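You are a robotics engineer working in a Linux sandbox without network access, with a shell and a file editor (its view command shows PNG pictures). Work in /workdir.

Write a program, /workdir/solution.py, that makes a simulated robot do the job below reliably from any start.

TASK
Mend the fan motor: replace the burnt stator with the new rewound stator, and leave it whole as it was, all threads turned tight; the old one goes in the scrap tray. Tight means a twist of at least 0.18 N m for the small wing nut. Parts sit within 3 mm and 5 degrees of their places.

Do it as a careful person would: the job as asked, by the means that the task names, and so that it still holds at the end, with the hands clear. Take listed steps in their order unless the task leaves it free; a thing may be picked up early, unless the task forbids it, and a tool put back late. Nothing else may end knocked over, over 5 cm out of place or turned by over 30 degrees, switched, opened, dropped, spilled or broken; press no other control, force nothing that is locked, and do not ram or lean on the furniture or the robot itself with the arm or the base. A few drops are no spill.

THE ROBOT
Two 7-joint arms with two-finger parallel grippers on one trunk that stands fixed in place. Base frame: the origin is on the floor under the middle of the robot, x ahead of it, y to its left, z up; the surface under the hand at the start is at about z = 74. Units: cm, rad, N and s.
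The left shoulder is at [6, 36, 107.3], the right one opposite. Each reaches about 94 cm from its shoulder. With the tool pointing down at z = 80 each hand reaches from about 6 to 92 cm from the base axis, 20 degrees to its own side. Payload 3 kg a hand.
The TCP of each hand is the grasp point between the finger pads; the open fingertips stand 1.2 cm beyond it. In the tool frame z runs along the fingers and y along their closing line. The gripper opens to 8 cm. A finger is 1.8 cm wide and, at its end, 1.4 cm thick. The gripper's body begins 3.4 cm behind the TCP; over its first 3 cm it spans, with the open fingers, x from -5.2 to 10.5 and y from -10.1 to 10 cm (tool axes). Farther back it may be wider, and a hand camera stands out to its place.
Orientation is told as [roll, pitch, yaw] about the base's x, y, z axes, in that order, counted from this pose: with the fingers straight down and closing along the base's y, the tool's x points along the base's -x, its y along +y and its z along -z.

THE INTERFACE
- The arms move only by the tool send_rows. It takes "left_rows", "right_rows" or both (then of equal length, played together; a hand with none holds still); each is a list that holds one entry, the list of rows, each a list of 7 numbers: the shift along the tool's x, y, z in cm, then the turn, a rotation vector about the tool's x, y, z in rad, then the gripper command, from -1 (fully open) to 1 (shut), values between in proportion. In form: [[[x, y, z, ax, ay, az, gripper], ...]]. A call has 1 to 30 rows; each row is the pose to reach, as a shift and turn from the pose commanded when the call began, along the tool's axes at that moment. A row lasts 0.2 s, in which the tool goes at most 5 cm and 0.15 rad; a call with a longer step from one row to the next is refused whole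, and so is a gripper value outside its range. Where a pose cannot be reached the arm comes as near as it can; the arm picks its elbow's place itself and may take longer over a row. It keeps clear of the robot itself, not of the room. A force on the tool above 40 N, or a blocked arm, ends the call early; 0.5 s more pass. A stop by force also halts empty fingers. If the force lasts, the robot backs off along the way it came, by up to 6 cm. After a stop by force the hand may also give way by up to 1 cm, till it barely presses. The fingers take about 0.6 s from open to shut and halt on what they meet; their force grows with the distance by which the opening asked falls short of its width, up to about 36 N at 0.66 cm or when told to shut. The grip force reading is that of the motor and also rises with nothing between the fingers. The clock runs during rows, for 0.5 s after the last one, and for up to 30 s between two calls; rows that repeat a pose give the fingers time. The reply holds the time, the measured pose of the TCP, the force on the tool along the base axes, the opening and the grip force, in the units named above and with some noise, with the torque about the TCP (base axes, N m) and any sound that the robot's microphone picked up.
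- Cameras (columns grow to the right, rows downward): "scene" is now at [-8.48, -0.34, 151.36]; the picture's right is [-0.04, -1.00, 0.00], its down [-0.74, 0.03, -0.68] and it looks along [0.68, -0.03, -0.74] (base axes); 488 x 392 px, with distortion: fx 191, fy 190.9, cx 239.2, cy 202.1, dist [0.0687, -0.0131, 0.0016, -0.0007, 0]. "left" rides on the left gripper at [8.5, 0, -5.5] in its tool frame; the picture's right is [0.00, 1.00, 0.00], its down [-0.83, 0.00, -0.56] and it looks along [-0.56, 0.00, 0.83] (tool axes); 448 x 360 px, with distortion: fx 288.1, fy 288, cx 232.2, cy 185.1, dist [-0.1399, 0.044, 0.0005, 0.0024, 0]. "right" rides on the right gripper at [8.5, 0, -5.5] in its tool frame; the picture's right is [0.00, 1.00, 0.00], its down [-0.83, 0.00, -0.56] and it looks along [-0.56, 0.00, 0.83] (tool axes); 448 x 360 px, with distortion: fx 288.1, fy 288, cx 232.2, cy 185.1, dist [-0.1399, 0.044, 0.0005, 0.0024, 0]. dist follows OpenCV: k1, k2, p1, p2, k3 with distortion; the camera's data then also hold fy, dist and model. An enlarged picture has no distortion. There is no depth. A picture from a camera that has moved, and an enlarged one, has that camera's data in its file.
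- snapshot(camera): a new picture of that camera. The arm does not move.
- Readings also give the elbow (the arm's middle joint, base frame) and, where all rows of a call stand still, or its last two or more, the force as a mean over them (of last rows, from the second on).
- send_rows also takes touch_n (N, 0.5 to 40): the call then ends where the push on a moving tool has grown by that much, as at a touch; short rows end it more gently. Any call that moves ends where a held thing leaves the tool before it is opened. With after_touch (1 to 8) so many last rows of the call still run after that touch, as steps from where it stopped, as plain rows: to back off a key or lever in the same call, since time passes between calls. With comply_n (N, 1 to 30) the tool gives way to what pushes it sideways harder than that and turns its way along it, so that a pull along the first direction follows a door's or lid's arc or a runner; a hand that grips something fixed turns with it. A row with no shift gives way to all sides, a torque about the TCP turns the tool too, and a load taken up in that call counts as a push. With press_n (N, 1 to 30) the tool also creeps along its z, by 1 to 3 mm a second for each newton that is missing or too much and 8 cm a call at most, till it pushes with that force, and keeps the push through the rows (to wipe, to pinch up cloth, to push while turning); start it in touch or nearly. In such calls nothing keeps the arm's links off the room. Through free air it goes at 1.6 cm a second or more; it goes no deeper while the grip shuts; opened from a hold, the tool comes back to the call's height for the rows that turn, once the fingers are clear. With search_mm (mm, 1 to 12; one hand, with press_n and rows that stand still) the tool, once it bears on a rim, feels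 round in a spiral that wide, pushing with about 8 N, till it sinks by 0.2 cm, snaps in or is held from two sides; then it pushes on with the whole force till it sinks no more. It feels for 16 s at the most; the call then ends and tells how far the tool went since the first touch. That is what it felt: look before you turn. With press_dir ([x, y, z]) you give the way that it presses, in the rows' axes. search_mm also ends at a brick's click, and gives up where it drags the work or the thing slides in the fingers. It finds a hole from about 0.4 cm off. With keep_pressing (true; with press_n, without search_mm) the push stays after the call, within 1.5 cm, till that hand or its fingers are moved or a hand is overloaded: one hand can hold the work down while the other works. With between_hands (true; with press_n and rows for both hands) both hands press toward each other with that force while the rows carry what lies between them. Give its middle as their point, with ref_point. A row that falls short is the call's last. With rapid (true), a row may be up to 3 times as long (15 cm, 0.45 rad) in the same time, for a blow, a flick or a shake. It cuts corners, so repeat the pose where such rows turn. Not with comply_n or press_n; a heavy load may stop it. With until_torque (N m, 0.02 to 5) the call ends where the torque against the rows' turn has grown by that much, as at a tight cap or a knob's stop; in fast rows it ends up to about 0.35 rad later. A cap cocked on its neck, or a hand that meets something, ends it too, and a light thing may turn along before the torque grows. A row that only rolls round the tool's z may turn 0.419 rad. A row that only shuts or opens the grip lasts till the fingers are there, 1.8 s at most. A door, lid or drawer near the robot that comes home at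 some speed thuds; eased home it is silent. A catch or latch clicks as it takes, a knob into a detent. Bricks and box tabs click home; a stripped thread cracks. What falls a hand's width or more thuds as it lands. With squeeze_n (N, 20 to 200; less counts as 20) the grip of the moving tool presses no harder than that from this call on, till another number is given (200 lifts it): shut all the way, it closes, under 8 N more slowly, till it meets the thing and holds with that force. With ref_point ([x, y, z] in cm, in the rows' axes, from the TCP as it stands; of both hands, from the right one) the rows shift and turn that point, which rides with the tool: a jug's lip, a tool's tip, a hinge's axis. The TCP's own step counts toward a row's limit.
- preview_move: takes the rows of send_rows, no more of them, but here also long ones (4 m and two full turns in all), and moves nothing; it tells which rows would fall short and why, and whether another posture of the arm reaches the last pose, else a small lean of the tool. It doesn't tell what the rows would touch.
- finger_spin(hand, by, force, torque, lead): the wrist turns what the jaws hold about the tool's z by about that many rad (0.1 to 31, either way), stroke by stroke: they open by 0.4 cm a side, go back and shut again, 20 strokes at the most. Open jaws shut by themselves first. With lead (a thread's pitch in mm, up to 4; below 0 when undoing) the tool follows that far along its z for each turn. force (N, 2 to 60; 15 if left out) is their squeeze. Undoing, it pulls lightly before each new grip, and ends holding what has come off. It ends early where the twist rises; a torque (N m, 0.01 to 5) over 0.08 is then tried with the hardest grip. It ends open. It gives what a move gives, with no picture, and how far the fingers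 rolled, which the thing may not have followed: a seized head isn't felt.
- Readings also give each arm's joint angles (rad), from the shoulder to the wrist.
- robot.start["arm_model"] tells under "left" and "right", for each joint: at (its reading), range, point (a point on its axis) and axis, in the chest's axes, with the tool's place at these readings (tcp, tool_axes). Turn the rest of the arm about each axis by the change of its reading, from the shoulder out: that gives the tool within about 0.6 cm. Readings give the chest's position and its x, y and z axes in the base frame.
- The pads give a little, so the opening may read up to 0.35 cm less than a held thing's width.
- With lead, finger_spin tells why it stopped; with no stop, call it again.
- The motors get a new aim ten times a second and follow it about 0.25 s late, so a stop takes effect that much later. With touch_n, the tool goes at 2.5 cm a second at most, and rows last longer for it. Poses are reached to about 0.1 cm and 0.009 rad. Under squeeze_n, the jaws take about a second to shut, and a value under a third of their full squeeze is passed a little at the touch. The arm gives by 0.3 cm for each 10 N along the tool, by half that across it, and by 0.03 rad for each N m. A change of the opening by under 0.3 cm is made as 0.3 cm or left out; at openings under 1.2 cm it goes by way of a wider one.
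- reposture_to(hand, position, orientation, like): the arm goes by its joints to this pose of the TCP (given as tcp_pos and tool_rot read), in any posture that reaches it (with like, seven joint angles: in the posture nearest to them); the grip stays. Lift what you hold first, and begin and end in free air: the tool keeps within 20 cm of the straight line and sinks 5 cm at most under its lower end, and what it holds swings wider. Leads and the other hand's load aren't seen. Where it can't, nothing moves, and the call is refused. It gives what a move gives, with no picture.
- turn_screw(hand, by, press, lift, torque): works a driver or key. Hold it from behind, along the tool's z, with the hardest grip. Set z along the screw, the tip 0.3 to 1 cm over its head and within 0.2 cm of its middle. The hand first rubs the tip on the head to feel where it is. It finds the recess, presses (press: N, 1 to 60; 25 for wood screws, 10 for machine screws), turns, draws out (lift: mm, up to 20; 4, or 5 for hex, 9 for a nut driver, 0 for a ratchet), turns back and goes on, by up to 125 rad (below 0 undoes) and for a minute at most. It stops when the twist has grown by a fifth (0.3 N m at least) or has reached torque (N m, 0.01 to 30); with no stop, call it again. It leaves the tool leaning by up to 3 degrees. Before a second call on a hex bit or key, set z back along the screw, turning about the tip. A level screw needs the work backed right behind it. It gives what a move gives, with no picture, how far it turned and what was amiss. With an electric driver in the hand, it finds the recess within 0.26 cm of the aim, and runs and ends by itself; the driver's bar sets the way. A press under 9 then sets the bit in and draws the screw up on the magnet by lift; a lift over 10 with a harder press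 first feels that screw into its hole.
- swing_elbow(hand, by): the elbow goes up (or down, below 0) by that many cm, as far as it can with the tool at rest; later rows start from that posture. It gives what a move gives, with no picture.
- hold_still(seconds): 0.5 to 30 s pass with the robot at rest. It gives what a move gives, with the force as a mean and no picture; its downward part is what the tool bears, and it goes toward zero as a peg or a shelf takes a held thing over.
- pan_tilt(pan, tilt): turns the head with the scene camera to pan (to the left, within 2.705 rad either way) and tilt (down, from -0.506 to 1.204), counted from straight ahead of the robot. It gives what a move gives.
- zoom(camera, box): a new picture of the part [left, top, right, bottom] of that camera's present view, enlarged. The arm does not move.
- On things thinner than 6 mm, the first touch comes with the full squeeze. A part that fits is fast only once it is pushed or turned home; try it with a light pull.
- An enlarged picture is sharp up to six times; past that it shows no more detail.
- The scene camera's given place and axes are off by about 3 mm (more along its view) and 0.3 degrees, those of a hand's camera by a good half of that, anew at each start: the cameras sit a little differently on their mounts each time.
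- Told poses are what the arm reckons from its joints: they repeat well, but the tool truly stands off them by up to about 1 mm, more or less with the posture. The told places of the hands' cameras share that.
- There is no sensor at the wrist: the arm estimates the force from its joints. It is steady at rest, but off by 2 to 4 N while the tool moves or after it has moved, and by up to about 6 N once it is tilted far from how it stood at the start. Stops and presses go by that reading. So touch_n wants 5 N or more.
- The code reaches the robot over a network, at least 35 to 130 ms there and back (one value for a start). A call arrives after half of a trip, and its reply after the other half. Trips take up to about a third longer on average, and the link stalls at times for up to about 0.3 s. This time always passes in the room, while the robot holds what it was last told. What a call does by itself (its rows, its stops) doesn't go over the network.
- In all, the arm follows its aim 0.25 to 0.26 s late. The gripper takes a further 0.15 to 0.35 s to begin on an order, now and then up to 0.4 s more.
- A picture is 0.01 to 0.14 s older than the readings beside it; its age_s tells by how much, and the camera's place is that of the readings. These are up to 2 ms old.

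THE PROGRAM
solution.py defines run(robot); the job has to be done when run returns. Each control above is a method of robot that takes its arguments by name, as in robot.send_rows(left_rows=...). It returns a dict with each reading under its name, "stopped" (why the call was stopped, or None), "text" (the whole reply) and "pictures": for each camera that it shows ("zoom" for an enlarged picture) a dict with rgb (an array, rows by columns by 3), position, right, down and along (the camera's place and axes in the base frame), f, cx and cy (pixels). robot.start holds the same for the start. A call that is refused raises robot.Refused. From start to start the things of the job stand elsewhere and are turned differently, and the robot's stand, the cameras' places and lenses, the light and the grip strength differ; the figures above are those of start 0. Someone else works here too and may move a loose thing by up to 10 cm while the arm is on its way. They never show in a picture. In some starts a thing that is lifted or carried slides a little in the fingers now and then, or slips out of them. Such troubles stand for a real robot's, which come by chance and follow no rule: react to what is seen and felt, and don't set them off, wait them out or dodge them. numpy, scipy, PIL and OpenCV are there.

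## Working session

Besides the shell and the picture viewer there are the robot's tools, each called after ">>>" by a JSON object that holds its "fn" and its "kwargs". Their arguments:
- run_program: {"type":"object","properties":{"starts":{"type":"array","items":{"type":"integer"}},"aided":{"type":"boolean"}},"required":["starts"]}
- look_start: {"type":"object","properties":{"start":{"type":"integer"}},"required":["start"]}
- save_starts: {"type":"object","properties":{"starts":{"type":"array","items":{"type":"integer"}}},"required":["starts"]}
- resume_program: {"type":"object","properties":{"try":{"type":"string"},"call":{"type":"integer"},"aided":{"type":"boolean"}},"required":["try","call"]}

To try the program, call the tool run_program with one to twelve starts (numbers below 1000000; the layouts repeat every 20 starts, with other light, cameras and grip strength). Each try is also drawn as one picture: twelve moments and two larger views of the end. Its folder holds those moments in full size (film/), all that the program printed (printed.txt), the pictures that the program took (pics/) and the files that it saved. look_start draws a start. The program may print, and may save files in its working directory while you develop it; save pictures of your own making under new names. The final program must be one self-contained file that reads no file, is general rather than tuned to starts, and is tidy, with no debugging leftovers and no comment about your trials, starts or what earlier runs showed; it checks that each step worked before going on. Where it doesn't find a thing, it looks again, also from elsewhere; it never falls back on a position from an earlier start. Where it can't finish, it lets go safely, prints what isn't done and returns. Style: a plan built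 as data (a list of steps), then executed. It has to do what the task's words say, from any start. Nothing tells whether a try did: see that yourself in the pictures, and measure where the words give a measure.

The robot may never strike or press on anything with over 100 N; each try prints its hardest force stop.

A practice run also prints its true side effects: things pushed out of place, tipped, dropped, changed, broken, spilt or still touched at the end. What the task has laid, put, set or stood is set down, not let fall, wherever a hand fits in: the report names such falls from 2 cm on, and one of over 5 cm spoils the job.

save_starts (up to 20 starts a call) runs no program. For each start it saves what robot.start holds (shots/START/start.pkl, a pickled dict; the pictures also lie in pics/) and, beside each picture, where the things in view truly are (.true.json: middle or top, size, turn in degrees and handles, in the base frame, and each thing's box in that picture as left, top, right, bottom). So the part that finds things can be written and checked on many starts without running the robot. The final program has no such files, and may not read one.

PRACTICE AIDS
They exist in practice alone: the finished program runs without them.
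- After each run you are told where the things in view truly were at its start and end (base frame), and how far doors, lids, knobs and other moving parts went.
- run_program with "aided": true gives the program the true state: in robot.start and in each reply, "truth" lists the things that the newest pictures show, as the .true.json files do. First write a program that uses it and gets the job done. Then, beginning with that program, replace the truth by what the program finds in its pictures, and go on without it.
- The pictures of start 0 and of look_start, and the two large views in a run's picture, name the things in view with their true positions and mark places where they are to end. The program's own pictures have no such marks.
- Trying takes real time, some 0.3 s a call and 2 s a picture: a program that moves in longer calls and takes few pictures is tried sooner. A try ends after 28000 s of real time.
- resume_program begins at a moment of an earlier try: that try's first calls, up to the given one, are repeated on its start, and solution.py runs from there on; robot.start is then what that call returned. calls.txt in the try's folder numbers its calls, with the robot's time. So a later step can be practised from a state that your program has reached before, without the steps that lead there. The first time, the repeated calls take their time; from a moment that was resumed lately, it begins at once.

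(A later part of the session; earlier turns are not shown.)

```bash
cd /workdir && sed -n 440,872p src/d_job.py
```

```text
        self.add('burnt stator', 'stator', cover.pose)
        arm = self.look_over(cover.pose.p, 23)
        del self.things['burnt stator']
        if not self.measure(arm, cover, Spread(2.5, 2.0, 1, 60)):
            raise Trouble('the cover is not seen from above')
        self.table = cover.pose.p[2] - cover.shape.seat
        motor = upright(level(cover.pose.p) + up(self.table), wrap(cover.pose.yaw, 0, 120 * DEG))
        parts = {'housing': 'housing', 'burnt stator': 'stator', 'bearing': 'bearing', 'thrust ring': 'ring', 'cover': 'cover',
                 'capacitor': 'capacitor', **dict.fromkeys(NUTS, 'nut')}
        for name, kind in parts.items():
            aside = STUD_RADIUS * toward(STUD_ANGLES[NUTS.index(name)]) if kind == 'nut' else 0
            self.places[name] = upright(aside + up(SHAPES[kind].seat))
            self.add(name, kind, motor @ self.places[name], True).spread = RESTING
        capacitor = self.things['capacitor']
        if not self.measure(arm, capacitor, Spread(3.5, 0.3, 3, 180)):
            raise Trouble('the capacitor is not seen')
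        self.places['capacitor'] = self.places['capacitor'].turned(capacitor.pose.yaw - motor.yaw)

    def survey_bench(self):
        self.places.pop('rewound stator', None)
        stator = self.discover('rewound stator', 'stator', 1.0)
        self.add('block', 'block', upright(level(stator.pose.p) + up(self.table)))
        self.discover('tray', 'tray', 0.0)
        self.places['rewound stator'] = self.places['burnt stator']
        for number, point in enumerate(blobs(self.oddities(self.head, self.others(None))[1], 4, 2)):
            self.add(f'lump {number}', 'lump', upright(point + up(self.table)))

    # ---- the wing nuts

    def nut_hand(self, nut):
        """An arm, and the yaw at which its fingers close along the rim of the cover at that stud."""
        place = self.place_of(nut)
        outward = np.arctan2(*(place.p - self.housing.pose.p)[1::-1])
        options = []
        for arm in self.arms:
            for middle in (outward, outward + np.pi):
                poses = [self.wrench_pose(place, middle + turn) for turn in (0, -SWING, SWING)]
                efforts = [self.effort(arm, pose) for pose in poses]
                if max(efforts) < np.inf:
                    options.append((efforts[0] / 4 + norm(level(place.p - arm.shoulder)) / 10, arm, middle, poses))
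        for _, arm, middle, poses in sorted(options, key=first):
            if self.reaches(arm, poses):
                return arm, middle
        raise Trouble(f'no hand can work the {nut.name}')

    def see_nut(self, arm, nut, yaw):
        """Measures a nut on its stud, and tells how high it sits."""
        self.travel(arm, hand_pose(self.place_of(nut).p + up(6.2), yaw), nut.shape.opening)
        self.see_motor(arm)
        heading = nut.pose.yaw
        nut.pose = upright(self.place_of(nut).p + up(PITCH * THREAD / 2), heading)
        if not self.measure(arm, nut, SPUN):
            self.find(nut)
            raise Trouble(f'the {nut.name} is not seen on its stud')
        if self.turns[nut.name]:
            self.turns[nut.name] = min(self.turns[nut.name] + wrap(nut.pose.yaw - heading, 0, np.pi) / (2 * np.pi), THREAD)
        return nut.pose.p[2] - self.table

    def crank(self, arm, nut, yaw, angle):
        """Runs the nut along its thread, with the shut fingers circling the stud behind a wing."""
        way, stud = np.sign(angle), nut.pose.p
        wing = wrap(nut.pose.yaw, 0, np.pi)
        start, end = wing - way * 90 * DEG, wing + angle - way * 60 * DEG
        circle = []
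        for phase in np.linspace(start, end, int(abs(end - start) / (30 * DEG)) + 2):
            radii = np.linspace(1, 3.2, 111)
            beyond = np.maximum(radii[:, None] * abs(toward(phase - yaw))[:2] - (0.9, 1.4), 0)
            radius = radii[np.argmax(norm(beyond) >= 1.0)]
            rise = NUT_SEAT + PITCH * np.clip(self.turns[nut.name] + (phase - start) / (2 * np.pi), 0, THREAD)
            circle.append(hand_pose(level(stud) + radius * toward(phase) + up(self.table + rise + 2.05), yaw))
        arm.opening = 0
        arm.go(circle[0].moved(up(4.5)))
        arm.go(circle[0], 1.2)
        self.turns[nut.name] = min(self.turns[nut.name] + angle / (2 * np.pi), THREAD)
        nut.pose = upright(level(stud) + up(circle[-1].p[2] - 2.05), wing + angle)
        arm.follow(circle[1:] + [circle[-1], circle[-1].moved(up(2))])

    def wrench_pose(self, nut_pose, yaw):
        """The fingers flat on the wings, with the hand leaning outward so that it swings over the shaft."""
        outward = level(nut_pose.p - self.housing.pose.p)
        lean = spin(8 * DEG * np.cross(up(1), outward / norm(outward)))
        return Pose(nut_pose.p + up(1.3), lean) @ hand_pose(up(0.85), yaw)

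    def wrench(self, name, angle, step, limit=np.inf):
        """Turns the nut in steps, by that angle or till the twist reaches the limit. Tells whether it did reach it."""
        nut, way = self.things[name], np.sign(angle)
        arm, middle = self.nut_hand(nut)
        self.see_nut(arm, nut, middle - way * 55 * DEG)
        idle, twists, rest = [], [], abs(angle)
        while rest > 0:
            yaw = wrap(nut.pose.yaw, middle - way * (SWING - 90 * DEG), np.pi)
            grip = self.wrench_pose(nut.pose, yaw)
            if not idle:
                for turn in (24, 16, 8, 0):
                    arm.follow(arm.route(arm.pose, self.wrench_pose(nut.pose, yaw + way * turn * DEG).moved(up(2 + turn / 16)), 4, 8 * DEG)[1:])
                    idle.append(arm.twist)
            arm.follow(arm.route(arm.pose, grip, 0.8, 8 * DEG)[1:])
            arm.settle(grip, 0.07)
            arm.set_fingers(0)
            if not 0.15 < arm.width < 1.0:
                raise Trouble(f'the fingers do not lie flat on the {name}')
            stroke = min(rest, SWING - way * (yaw - middle))
            for turn in np.linspace(0, stroke, max(int(np.ceil(stroke / step - 0.01)), 1) + 1)[1:]:
                pose = self.wrench_pose(nut.pose, yaw + way * turn)
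                arm.follow(arm.route(arm.pose, pose, 1, 8 * DEG)[1:] + [pose])
                twists.append(-way * (arm.twist - np.mean(idle)))
                tight = twists[-1] > limit + 0.25 or sum(twists[-3:]) > 3 * limit
                if tight:
                    break
            nut.pose = upright(nut.pose.p, yaw + way * turn)
            self.turns[name] += way * turn / (2 * np.pi)
            arm.set_fingers(nut.shape.opening)
            rest = 0 if tight else rest - stroke
        arm.shift(up(2.5))
        return tight

    def slacken(self, name):
        self.wrench(name, 120 * DEG, 60 * DEG)

    def unscrew(self, name):
        nut = self.things[name]
        if not nut.mounted:
            return self.take_off(name)
        arm, middle = self.nut_hand(nut)
        self.see_nut(arm, nut, middle)
        for _ in range(3):
            turns = max(np.ceil(THREAD - self.turns[name]), 1)
            self.crank(arm, nut, middle, 2 * np.pi * turns + (middle + 70 * DEG - nut.pose.yaw) % np.pi)
            height = self.see_nut(arm, nut, middle)
            yaw = wrap(nut.pose.yaw + 90 * DEG, middle, np.pi)
            if height > NUT_FREE - 0.2 and abs(yaw - middle) < 60 * DEG:
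                self.pick_up(arm, nut, nut.pose.inv() @ hand_pose(nut.pose @ vec(*nut.shape.grip), yaw))
                return self.lay_aside(arm)
        raise Trouble(f'the {name} does not come up its stud')

    def start_nut(self, arm, nut, middle):
        """Sets the nut on the end of its stud."""
        def on_stud(_):
            return [(0.0, upright(self.place_of(nut).p + up(NUT_FREE - NUT_SEAT), middle + turn * DEG)) for turn in (-145, 35)]

        _, hold, target = self.approach(nut, on_stud, [arm])
        self.pick_up(arm, nut, hold)
        height = self.table + STUD_TOP + 0.5
        self.travel(arm, upright(level(target.p) + up(height + 2), target.yaw) @ arm.hold)
        self.see_motor(arm)
        arm.go(upright(level(self.place_of(nut).p) + up(height + 0.7), target.yaw) @ arm.hold, 1.0)
        stud = self.eyes[arm].measure('stud', self.place_of(nut), Spread(0.5, 0.15, 0.5, 0), [nut])
        if not stud:
            raise Trouble(f'the stud for the {nut.name} is not seen')
        seat = upright(level(stud.p) + up(target.p[2]), target.yaw)
        self.line_up(arm, seat, height)
        nut.mounted, self.turns[nut.name] = True, THREAD
        self.lower_onto(arm, seat, 0.1)
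        self.release(arm)

    def screw_on(self, name):
        """Puts the nut on and runs it down onto the cover."""
        nut = self.things[name]
        arm, middle = self.nut_hand(nut)
        if not nut.mounted:
            self.start_nut(arm, nut, middle)
        if self.turns[name] > 1:
            if self.see_nut(arm, nut, middle) > NUT_FREE + 0.25:
                nut.mounted = False
                raise Trouble(f'the {name} does not sit on its stud')
            self.crank(arm, nut, middle, -2 * np.pi * (self.turns[name] - 0.5))
        self.wrench(name, -2 * np.pi * max(self.turns[name] - 0.03, 0.02), 25 * DEG, 0.2)

    def tighten(self, name):
        if not self.wrench(name, -6 * np.pi, 6 * DEG, 0.3):
            raise Trouble(f'the {name} does not come tight')
        if self.things[name].pose.p[2] > self.table + NUT_SEAT + 0.35:
            raise Trouble(f'the {name} is tight above its seat')

    # ---- the bearing

    def pulling_hands(self, bearing):
        """The arm and the pose that pull the bearing, and the pose in which the other arm holds the stator down."""
        stator = self.things['burnt stator']
        terrain = self.terrain(0.6, [bearing, stator, self.housing])
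        for arm in self.arms:
            yaw = self.housing.pose.yaw + arm.sign * 90 * DEG
            pull = hand_pose(bearing.pose.p + up(1.05), yaw, LEAN)
            push = hand_pose(stator.pose.p + up(CORE_TOP + 1.5) - 4.25 * toward(yaw), yaw, -40 * DEG)
            room = terrain.overlap(np.vstack([pull @ hand_points(bearing.shape.opening), push @ hand_points(0)])) < 0
            if room and self.reaches(arm, [pull.moved(up(8)), pull]) and self.reaches(self.other(arm), [push.moved(up(8)), push]):
                return arm, pull, push
        raise Trouble('there is no room for both hands at the bearing')

    def pull_off(self, name):
        """Draws the bearing up the shaft while the other hand holds the stator down."""
        bearing = self.things[name]
        if not bearing.mounted:
            return self.take_off(name)
        self.see_motor(self.look_over(bearing.pose.p, 21))
        arm, pull, push = self.pulling_hands(bearing)
        helper, away, hold = self.other(arm), up(0.8) - toward(pull.yaw), bearing.pose.inv() @ pull
        if not self.look_down_on(arm, bearing, hold):
            raise Trouble('the bearing is not where it was')
        self.travel(helper, push.moved(12 * away + up(4)), 0)
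        helper.home, home = helper.pose, helper.home
        try:
            self.travel(arm, (bearing.pose @ hold).moved(up(self.hover(bearing))))
            arm.go((bearing.pose @ hold).moved(up(2.5)), 1.5)
            helper.follow([push.moved(4 * away + up(0.8)), push.moved(up(0.8))], 1.5)
            helper.go(push.moved(up(-0.8)), 0.3, touch_n=6)
            self.grasp(arm, bearing, hold)
            self.draw_up(arm, bearing)
        finally:
            helper.home = home
            helper.follow([helper.pose.moved(up(0.8)), helper.pose.moved(12 * away + up(1.5))], 2.0)
        self.lay_aside(arm)

    def slide(self, arm, bearing, poses, **options):
        """Moves the bearing along the shaft, and sees how far it has followed the fingers."""
        arm.load = None
        try:
            stopped = arm.follow(poses, 0.4, 0.145, 3.0, **options)
        except Trouble:
            stopped = True
        if self.grips_now(arm, bearing):
            bearing.pose = upright((arm.pose @ arm.hold.inv()).p, bearing.pose.yaw)
        if not self.measure(arm, bearing, SLIDING):
            raise Trouble('the bearing is not seen on the shaft')
        arm.hold = bearing.pose.inv() @ arm.pose
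        return stopped

    def regrip(self, arm, bearing, height):
        arm.ease()
        arm.set_fingers(bearing.shape.opening)
        self.shut_on(arm, bearing, hand_pose(bearing.pose.p + up(height), arm.pose.yaw, LEAN))

    def draw_up(self, arm, bearing):
        """Pulls in short strokes, twisting to and fro, and takes a new hold where the fingers slip."""
        top, axis, yaw = self.table + bearing.shape.entry, level(arm.pose.p), arm.pose.yaw
        for _ in range(30):
            start = hand_pose(axis + up(arm.pose.p[2]), yaw, LEAN)
            self.slide(arm, bearing, [start.moved(up(0.05 * k)).turned(8 * DEG * np.sin(k * np.pi / 2)) for k in range(1, 25)])
            if self.grips_now(arm, bearing) and bearing.pose.p[2] > top + 0.2:
                bearing.mounted = False
                return arm.take(bearing)
            if not self.grips_now(arm, bearing) or arm.hold.p[2] > 1.55:
                self.regrip(arm, bearing, 1.05)
        raise Trouble('the bearing does not come off')

    def start_bearing(self, bearing):
        """Gets the bearing onto the end of the shaft, or a new hold on it where it is on already."""
        if bearing.mounted:
            arm, hold, _ = self.approach(bearing, self.seats)
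            self.grasp(arm, bearing, hold)
            return arm
        arm, _ = self.bring_over_seat(bearing)
        top = self.table + bearing.shape.entry
        arm.shift(up(-1.3), 0.25, touch_n=7)
        if (arm.pose @ arm.hold.inv()).p[2] > top - 0.25:
            arm.press(12, 3, search_mm=3)
        self.check_load(arm)
        if bearing.pose.p[2] > top - 0.25:
            raise Trouble('the bearing does not start on the shaft')
        return arm

    def push_on(self, name):
        """Fits the bearing, which drags on the shaft all the way down."""
        bearing = self.things[name]
        arm = self.start_bearing(bearing)
        seat, axis = self.place_of(bearing).p[2], level(arm.pose.p)
        for _ in range(16):
            before = bearing.pose.p[2]
            goal = Pose(axis + up(arm.pose.p[2] - min(before - seat + 0.7, 1.4)), arm.pose.R)
            stopped = self.slide(arm, bearing, [goal], touch_n=float(np.clip(28 - arm.force[2], 8, 28)))
            if bearing.pose.p[2] < seat + 0.25 and (stopped or bearing.pose.p[2] > before - 0.1):
                break
            if not self.grips_now(arm, bearing) or arm.hold.p[2] < 1.2:
                self.regrip(arm, bearing, bearing.shape.grip[2])
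        arm.ease()
        arm.take(bearing)
        self.leave_seated(arm)

    # ---- the other parts

    def take_off(self, name):
        thing = self.things[name]
        arm, hold, _ = self.approach(thing, self.spots)
        self.pick_up(arm, thing, hold)
        self.lay_aside(arm)

    def scrap(self, name):
        stator, tray = self.things[name], self.things['tray']

        def in_tray(_):
            return [(0.0, upright(tray.pose.p + up(0.4), turn * DEG)) for turn in range(0, 360, 15)]

        if not self.measure(self.look_over(tray.pose.p, 21), tray):
            self.find(tray)
        arm, hold, target = self.approach(stator, in_tray)
        self.pick_up(arm, stator, hold)
        for _ in range(3):
            self.travel(arm, (target @ arm.hold).moved(up(4.5)))
            if not self.measure(arm, tray):
                self.find(tray)
            if norm(level(tray.pose.p - target.p)) < 0.8:
                break
            _, _, target = self.choose(stator, in_tray(stator), [(arm, arm.hold)])
        self.set_down(arm, target)
        if norm(level(stator.pose.p - tray.pose.p)) > 3.5 or stator.pose.p[2] > self.table + 1.5:
            raise Trouble('the burnt stator is not in the tray')

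    def seats(self, thing):
        """The thing's place in the motor, in each of the turns that it may have there."""
        place = self.place_of(thing)
        turns = [0.0] if thing.kind in ('cover', 'capacitor') else np.arange(-180, 180, 15) * DEG
        return [(0.0, place.turned(turn)) for turn in turns]

    def see_seat(self, arm, thing, pose):
        """Measures the motor and the shaft with the hand turned as it will be for fitting the thing."""
        self.travel(arm, Pose(level(pose.p) + up(self.table + 21), pose.R))
        self.see_motor(arm)
        if thing.kind != 'stator' and not self.measure(arm, self.things['rewound stator']):
            raise Trouble('the shaft is not seen')

    def seat_of(self, thing, yaw):
        """The thing's place as the shaft stands now."""
        place = self.place_of(thing)
        axis = place.p if thing.kind == 'stator' else self.things['rewound stator'].pose @ up(SHAFT_TOP)
        return upright(level(axis) + up(place.p[2]), place.yaw if thing.kind in ('cover', 'capacitor') else yaw)

    def line_up(self, arm, seat, height):
        """Holds the load upright and right over its seat."""
        for _ in range(3):
            goal = Pose(level(seat.p) + up(height), seat.R) @ arm.hold
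            arm.go(goal, 1.0)
            arm.settle(goal)
            self.check_load(arm)
            if norm(level(arm.load.pose.p - seat.p)) < 0.06 and arm.load.pose.gap(seat)[1] < 0.7 * DEG:
                return

    def lower_onto(self, arm, seat, depth):
        """Lowers the load to that height over its seat, feeling for the way in where it meets a rim."""
        for newtons in (10, 12, 16, None):
            short = (arm.pose @ arm.hold.inv()).p[2] - seat.p[2] - depth
            arm.shift(up(-short - 0.25), 0.35, touch_n=7)
            if (arm.pose @ arm.hold.inv()).p[2] < seat.p[2] + depth + 0.2:
                return
            if newtons:
                arm.press(newtons, 3, search_mm=3)
                self.check_load(arm)
        raise Trouble(f'the {arm.load.name} does not go home')

    def bring_over_seat(self, thing):
        if thing.pose.tilt > 40 * DEG:
            self.approach(thing, self.seats)
        arm, hold, target = self.choose(thing, self.seats(thing), self.grips(thing, self.arms))
        self.see_seat(arm, thing, target @ hold)
        arm, hold, target = self.approach(thing, self.seats)
        self.pick_up(arm, thing, hold)
        seat = self.seat_of(thing, target.yaw)
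        height = self.table + thing.shape.entry + 0.5
        self.travel(arm, Pose(level(seat.p) + up(height + 0.7), seat.R) @ arm.hold)
        self.line_up(arm, seat, height)
        thing.mounted = True
        return arm, seat

    def leave_seated(self, arm):
        """Lets the load go, and checks that it sits in its place."""
        thing = arm.load
        if not self.release(arm):
            raise Trouble(f'the {thing.name} is not seen in the motor')
        off = thing.pose.p - self.place_of(thing).p
        if abs(off[2]) > 0.3 or norm(level(off)) > 0.5 or thing.pose.tilt > 3 * DEG:
            raise Trouble(f'the {thing.name} does not sit in its place')

    def fit(self, name):
        thing = self.things[name]
        if thing.mounted:
            self.take_off(name)
        arm, seat = self.bring_over_seat(thing)
        self.lower_onto(arm, seat, 0)
        self.leave_seated(arm)

    def stand_down(self):
        self.free_hands()
        self.clear_hands()


# ---------------------------------------------------------------- the plan

PLAN = [
    (Job.prepare,),
    (Job.discover, 'leaflet', 'leaflet', 0.0),
    (Job.survey_motor,),
    (Job.survey_bench,),
    (Job.take_off, 'capacitor'),
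    *[(Job.slacken, NUTS[k]) for k in (1, 0, 2)],
    *[(Job.unscrew, NUTS[k]) for k in (2, 0, 1)],
    (Job.take_off, 'cover'),
    (Job.take_off, 'thrust ring'),
    (Job.pull_off, 'bearing'),
    (Job.scrap, 'burnt stator'),
    (Job.fit, 'rewound stator'),
    (Job.push_on, 'bearing'),
    (Job.fit, 'thrust ring'),
    (Job.fit, 'cover'),
    *[(Job.screw_on, NUTS[k]) for k in (1, 0, 2)],
    *[(Job.tighten, NUTS[k]) for k in (2, 0, 1, 1, 0, 2)],
    (Job.fit, 'capacitor'),
    (Job.clear_hands,),
]


def title(step):
    return ' '.join([step[0].__name__.replace('_', ' '), *step[1:2]])


def attempt(job, step, tries=7):
    for number in range(tries):
        try:
            if number:
                job.recover()
            step[0](job, *step[1:])
            return True
        except Trouble as trouble:
            print(f'{title(step)}: {trouble}')
    return False


def run(robot):
    job = Job(robot)
    for number, step in enumerate(PLAN):
        if not attempt(job, step):
            attempt(job, (Job.stand_down,), 2)
            print('Not done: ' + '; '.join(title(step) for step in PLAN[number:]))
            return
        print(f'done: {title(step)}')
```

```bash
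cd /workdir && cat src/x_truth.py; ls runs | tail -20
```

```text
# ---- development only: perception from the truth, recording pictures
import pickle
NAMES={'housing':'motor housing','capacitor':'clip-on capacitor','cover':'top cover','thrust ring':'thrust ring','bearing':'upper bearing','burnt stator':'burnt stator','rewound stator':'rewound stator','tray':'scrap tray','block':'stator rest block','leaflet':'motor leaflet'}
LOOKS=[]; SEEN={}
def project(pic, P):
    P = np.atleast_2d(np.asarray(P, float)) - pic['position']
    x = P @ pic['right'] / (P @ pic['along']); y = P @ pic['down'] / (P @ pic['along'])
    if pic.get('dist') is not None:
        k1, k2, p1, p2, k3 = pic['dist']; r2 = x*x+y*y
        f = 1 + k1*r2 + k2*r2**2 + k3*r2**3
        x, y = x*f + 2*p1*x*y + p2*(r2+2*x*x), y*f + p1*(r2+2*y*y) + 2*p2*x*y
    return np.stack([pic['cx'] + pic['f']*x, pic['cy'] + pic.get('fy', pic['f'])*y], -1)
def true_pose(truth,thing):
    c=[t for t in truth if t['name']==NAMES.get(thing.name,'small wing nut')]
    if not c: return None,None
    t=min(c,key=lambda t:norm(vec(*t['centre'])-thing.pose.p))
    p=vec(*t['centre']); yaw=(t['yaw']+90)*DEG
    h={'housing':6.0,'stator':5.85,'bearing':.55,'ring':.35,'cover':2.5,'capacitor':2.6,'nut':.9,'tray':1.5,'block':1.3,'leaflet':13.3}[thing.kind]
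    p[2]=(p[2]+np.mean(t['foot_top_z']))/2-h
    if thing.kind=='cover': p-=0.93*toward(yaw)
    if thing.kind=='capacitor': yaw-=np.pi/2; p-=1.72*toward(yaw)
    if thing.kind=='nut': yaw=wrap(yaw-np.pi/2,thing.pose.yaw,np.pi)
    if thing.kind=='leaflet': p-=9.65*toward(yaw)
    return upright(p,yaw),t
class Eyes:
    def __init__(s,link,arms):
        s.link=link; s.mount={}; s.arms=arms
        for a in arms:
            pic=link.readings['pictures'][a.side]
            s.mount[a.side]=(a.pose.inv()@Pose(pic['position'],np.array([pic['right'],pic['down'],pic['along']]).T),pic)
    def zoom(s,a,P,rad,tag,thing=None,things=()):
        m,pic=s.mount[a.side]; M=a.pose@m
        cam=dict(pic,position=M.p,right=M.R[:,0],down=M.R[:,1],along=M.R[:,2])
        u,v=project(cam,P)[0]; H,W=pic['rgb'].shape[:2]
        h=np.clip(pic['f']*rad/norm(P-M.p),H/12,H/2); k=h*W/H
        u=np.clip(u,k,W-k); v=np.clip(v,h,H-h)
        rep=s.link.call('zoom',camera=a.side,box=[float(b) for b in (u-k,v-h,u+k,v+h)])
        LOOKS.append(dict(tag=tag,hand=a.side,pic=rep['pictures']['zoom'],p=a.pose.p,R=a.pose.R,width=a.width,truth=rep.get('truth'),clock=s.link.readings['clock'],name=thing and thing.name,things={t.name:(t.kind,t.pose.p,t.pose.R,t.mounted) for t in things}))
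        for t in rep['truth']:
            if 'nut' in t['name']: continue
            o=SEEN.get(t['name']); SEEN[t['name']]=t
            if o and norm(vec(*o.get('centre',o.get('top')))-t.get('centre',t.get('top')))>0.6 and (not thing or NAMES.get(thing.name)!=t['name']): print('   MOVED',s.link.readings['clock'],t['name'],o.get('centre'),'->',t.get('centre'),t.get('tilt'))
        return rep['truth']
    def calibrate(s,a):
        for y in (-4.9,4.9): s.zoom(a,a.pose@vec(0.9,y,-0.2),2.2,'finger')
    def on_bench(s,p,r): return p[0]-r>s.edge
    def measure(s,a,thing,things,held=False,spun=False,sliding=False):
        mid={'housing':6,'stator':5,'cover':3.5,'capacitor':2,'tray':1}.get(thing.kind,0.7)
        T=s.zoom(a,thing.pose@(up(mid)+(CAN/2.5 if thing.kind=='capacitor' else 0)),thing.shape.size,'held' if held else 'sliding' if sliding else 'look',thing,things)
        if thing.kind=='stator' and not held: s.zoom(a,thing.pose@up(SHAFT_TOP),1.6,'shaft',thing,things)
        pose,t=true_pose(T,thing)
        if pose is None: print('   unseen',thing.name); return None
        d=pose.p-thing.pose.p
        print(f"   see {s.link.readings['clock']} {a.side[0]} {'held ' if held else ''}{thing.name} {np.round(pose.p,2)} yaw {pose.yaw/DEG:.0f} tilt {t['tilt']} d={np.round(d,2)} w={a.width} F={a.force}")
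        if t['tilt']>25 or norm(d)>3: return None
        return pose
    def stud(s,a,job,nut):
        T=s.zoom(a,job.place_of(nut).p+up(1.0),2.3,'stud',job.housing,job.things.values())
        pose,t=true_pose(T,job.housing)
        if pose: job.housing.pose=pose
    def search(s,job,thing):
        for a in s.arms: job.rest(a)
        rep=s.link.call('snapshot',camera='scene'); LOOKS.append(dict(tag='search',pic=rep['pictures']['scene'],truth=rep['truth']))
        a=s.arms[int(thing.pose.p[1]<0)]
        job.travel(a,hand_pose(level(thing.pose.p)+up(97),a.sign*90*DEG,34*DEG),8)
        T=s.zoom(a,level(thing.pose.p)+up(74),30,'search',thing,job.things.values())
        others=[t.pose.p for t in job.things.values() if t is not thing and t.kind=='nut']
        T=[t for t in rep['truth']+T if 'nut' not in t['name'] or all(norm(o-t['centre'])>1.5 for o in others)]
        pose,t=true_pose(T,thing); print('   FOUND',t)
        if pose is None: return False
        s.zoom(a,vec(*t['centre']),thing.shape.size*1.3,'found',thing,job.things.values())
        if t['tilt']>25: raise SystemError('tipped')
        thing.pose=pose; thing.mounted=norm(level(pose.p-job.place_of(thing).p))<0.5 if thing.name in job.places else False
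        return True
    def survey(s,job):
        T0=s.link.robot.start['truth']
        for a in s.arms: a.go(a.pose.moved(up(max(0,102-a.pose.p[2])))); job.rest(a)
        rep=s.link.call('snapshot',camera='scene'); LOOKS.append(dict(tag='scene',pic=rep['pictures']['scene'],truth=rep['truth']))
        T=T0+rep['truth']
        for t in T: SEEN[t['name']]=t
        def add(name,kind,T,pose=None,mounted=False):
            th=Thing(name,kind,pose or Pose(),mounted)
            if pose is None: th.pose=true_pose(T,th)[0]
            if th.pose is not None: job.things[name]=th
        for n,k in (('housing','housing'),('tray','tray'),('block','block'),('leaflet','leaflet'),('rewound stator','stator')): add(n,k,T)
        H=job.housing.pose; s.edge=H.p[0]-23.5
        pic=rep['pictures']['scene']; uv=project(pic,[H.p+vec(x,y,0) for x in(-25,25) for y in (-45,45)])
        lo,hi=uv.min(0),uv.max(0); c=(lo+hi)/2; k=max((hi-lo)[0]/2,(hi-lo)[1]/2*488/392); box=[max(c[0]-k,0),max(c[1]-k*392/488,0),min(c[0]+k,488),min(c[1]+k*392/488,392)]
        rep=s.link.call('zoom',camera='scene',box=[float(b) for b in box]); LOOKS.append(dict(tag='scenezoom',pic=rep['pictures']['zoom'],truth=rep['truth']))
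        add('cover','cover',T,H@upright(up(5.2)),True); add('capacitor','capacitor',T,H@upright(up(10.2),240*DEG),True)
        add('burnt stator','stator',T,H@upright(up(3)),True); add('bearing','bearing',T,H@upright(up(7.2)),True); add('thrust ring','ring',T,H@upright(up(8.3)),True)
        for n,a in zip(('first','second','third'),STUD_ANGLES): add(n+' nut','nut',T,H@upright(8*toward(a)+up(8.5),90*DEG),True)
        a=s.arms[0]
        job.travel(a,hand_pose(H.p+vec(0,2,24),90*DEG,LEAN))
        s.zoom(a,H.p+up(8),11,'survey',job.housing,job.things.values())
        s.zoom(a,H.p+up(8),30,'survey',job.housing,job.things.values())
_send=Arm.send
def send(self,poses,**o):
    try: return _send(self,poses,**o)
    finally:
        r=self.link.readings
        if o or r['stopped']: print(f"      {r['clock']} {self.side[0]} {list(o.items())[:1]} p={self.pose.p} yaw={self.pose.yaw/DEG:.1f} F={self.force} Tz={self.read('ft_torque')[2]} w={self.width}",(r['stopped'] or '')[:110])
Arm.send=send
_call=Link.call; NC=[0]
def call(self,name,**k):
    NC[0]+=1; r=_call(self,name,**k)
    if name=='preview_move' and 'every row' not in r['text']: print('      PREVIEW',r['text'][:150])
    return r
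Link.call=call
_wrench=Job.wrench
TW=[]
def twist(self):
    r=self.link.readings; n=[t for t in r.get('truth',[]) if 'nut' in t['name'] and norm(self.pose.p-t['centre'])<4]
    TW.append(f"{self.pose.yaw/DEG:.0f}/{(n[0]['yaw']+90) if n else np.nan:.0f}:{self.read('ft_torque')[2]:.2f}"+(f"w{self.width}" if 0.6<self.width<4 else ''))
    return self.read('ft_torque')[2]
Arm.twist=property(twist)
def wrench(self,*a):
    try: return _wrench(self,*a)
    finally:
        c=[(t['name'][:9],t['centre'],t['yaw'],t['tilt']) for t in self.link.readings.get('truth',[]) if t['name'] in('top cover',)]
        print('   WRENCH',a[0],round(self.turns[a[0]],2),' '.join(TW),c); TW.clear()
Job.wrench=wrench
_choose=Job.choose
def choose(self,thing,targets,ways=None):
    a,h,t=_choose(self,thing,targets,ways)
    print(f"   choose {thing.name} {a.side} yaw {(thing.pose@h).yaw/DEG:.0f} -> {np.round(t.p-level(self.housing.pose.p),1)} yaw {(t@h).yaw/DEG:.0f}")
    return a,h,t
Job.choose=choose
STATE=None
def state(job): return dict(things={n:(t.kind,t.pose.p,t.pose.R,t.mounted) for n,t in job.things.items()},places={n:(p.p,p.R) for n,p in job.places.items()},job={k:(dict(v) if isinstance(v,dict) else v) for k,v in vars(job).items() if k in('turns','table')},eyes=pickle.dumps({k:v for k,v in vars(job.eyes).items() if k in('edge',)}),opening=[a.opening for a in job.arms],calls=NC[0])
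def run(robot):
    STATES={}; SEEN.clear(); begin=0
    if STATE and 'left' not in robot.start.get('pictures',{}) or STATE and 'right' not in robot.start['pictures']:
        robot.start['pictures']={h:robot.snapshot(camera=h)['pictures'][h] for h in('left','right','scene')}
    job=Job(robot)
    if STATE:
        begin=STATE['step']; job.things={n:Thing(n,k,Pose(p,R),m) for n,(k,p,R,m) in STATE['things'].items()}; job.places={n:Pose(*v) for n,v in STATE['places'].items()}
        vars(job).update(STATE['job']); vars(job.eyes).update(pickle.loads(STATE['eyes']))
        for a,o in zip(job.arms,STATE['opening']): a.opening=o
    try:
        for number,step in list(enumerate(PLAN))[begin:]:
            STATES[number]=dict(state(job),step=number)
            if not attempt(job,step): print('Not done: '+title(step)); break
            print(f"done: {number} {title(step)} t={job.link.readings['clock']} calls={NC[0]}")
    except SystemError as e: print('ABORT',e)
    finally: pickle.dump(dict(looks=LOOKS,start=robot.start),open('looks.pkl','wb')); pickle.dump(STATES,open('states.pkl','wb'))
import builtins
_LOG=open('log.txt','w')
def print(*a):
    builtins.print(*a,file=_LOG,flush=True)
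    if str(a[0]).startswith(('Not done','ABORT')): builtins.print(str(a)[:100])
025_start10
026_start1
026_start10
026_start14
026_start18
026_start7
026_start8
027_start14
028_start20
028_start21
028_start22
028_start23
028_start24
028_start25
028_start26
028_start27
028_start29
028_start31
028_start32
028_start33
```

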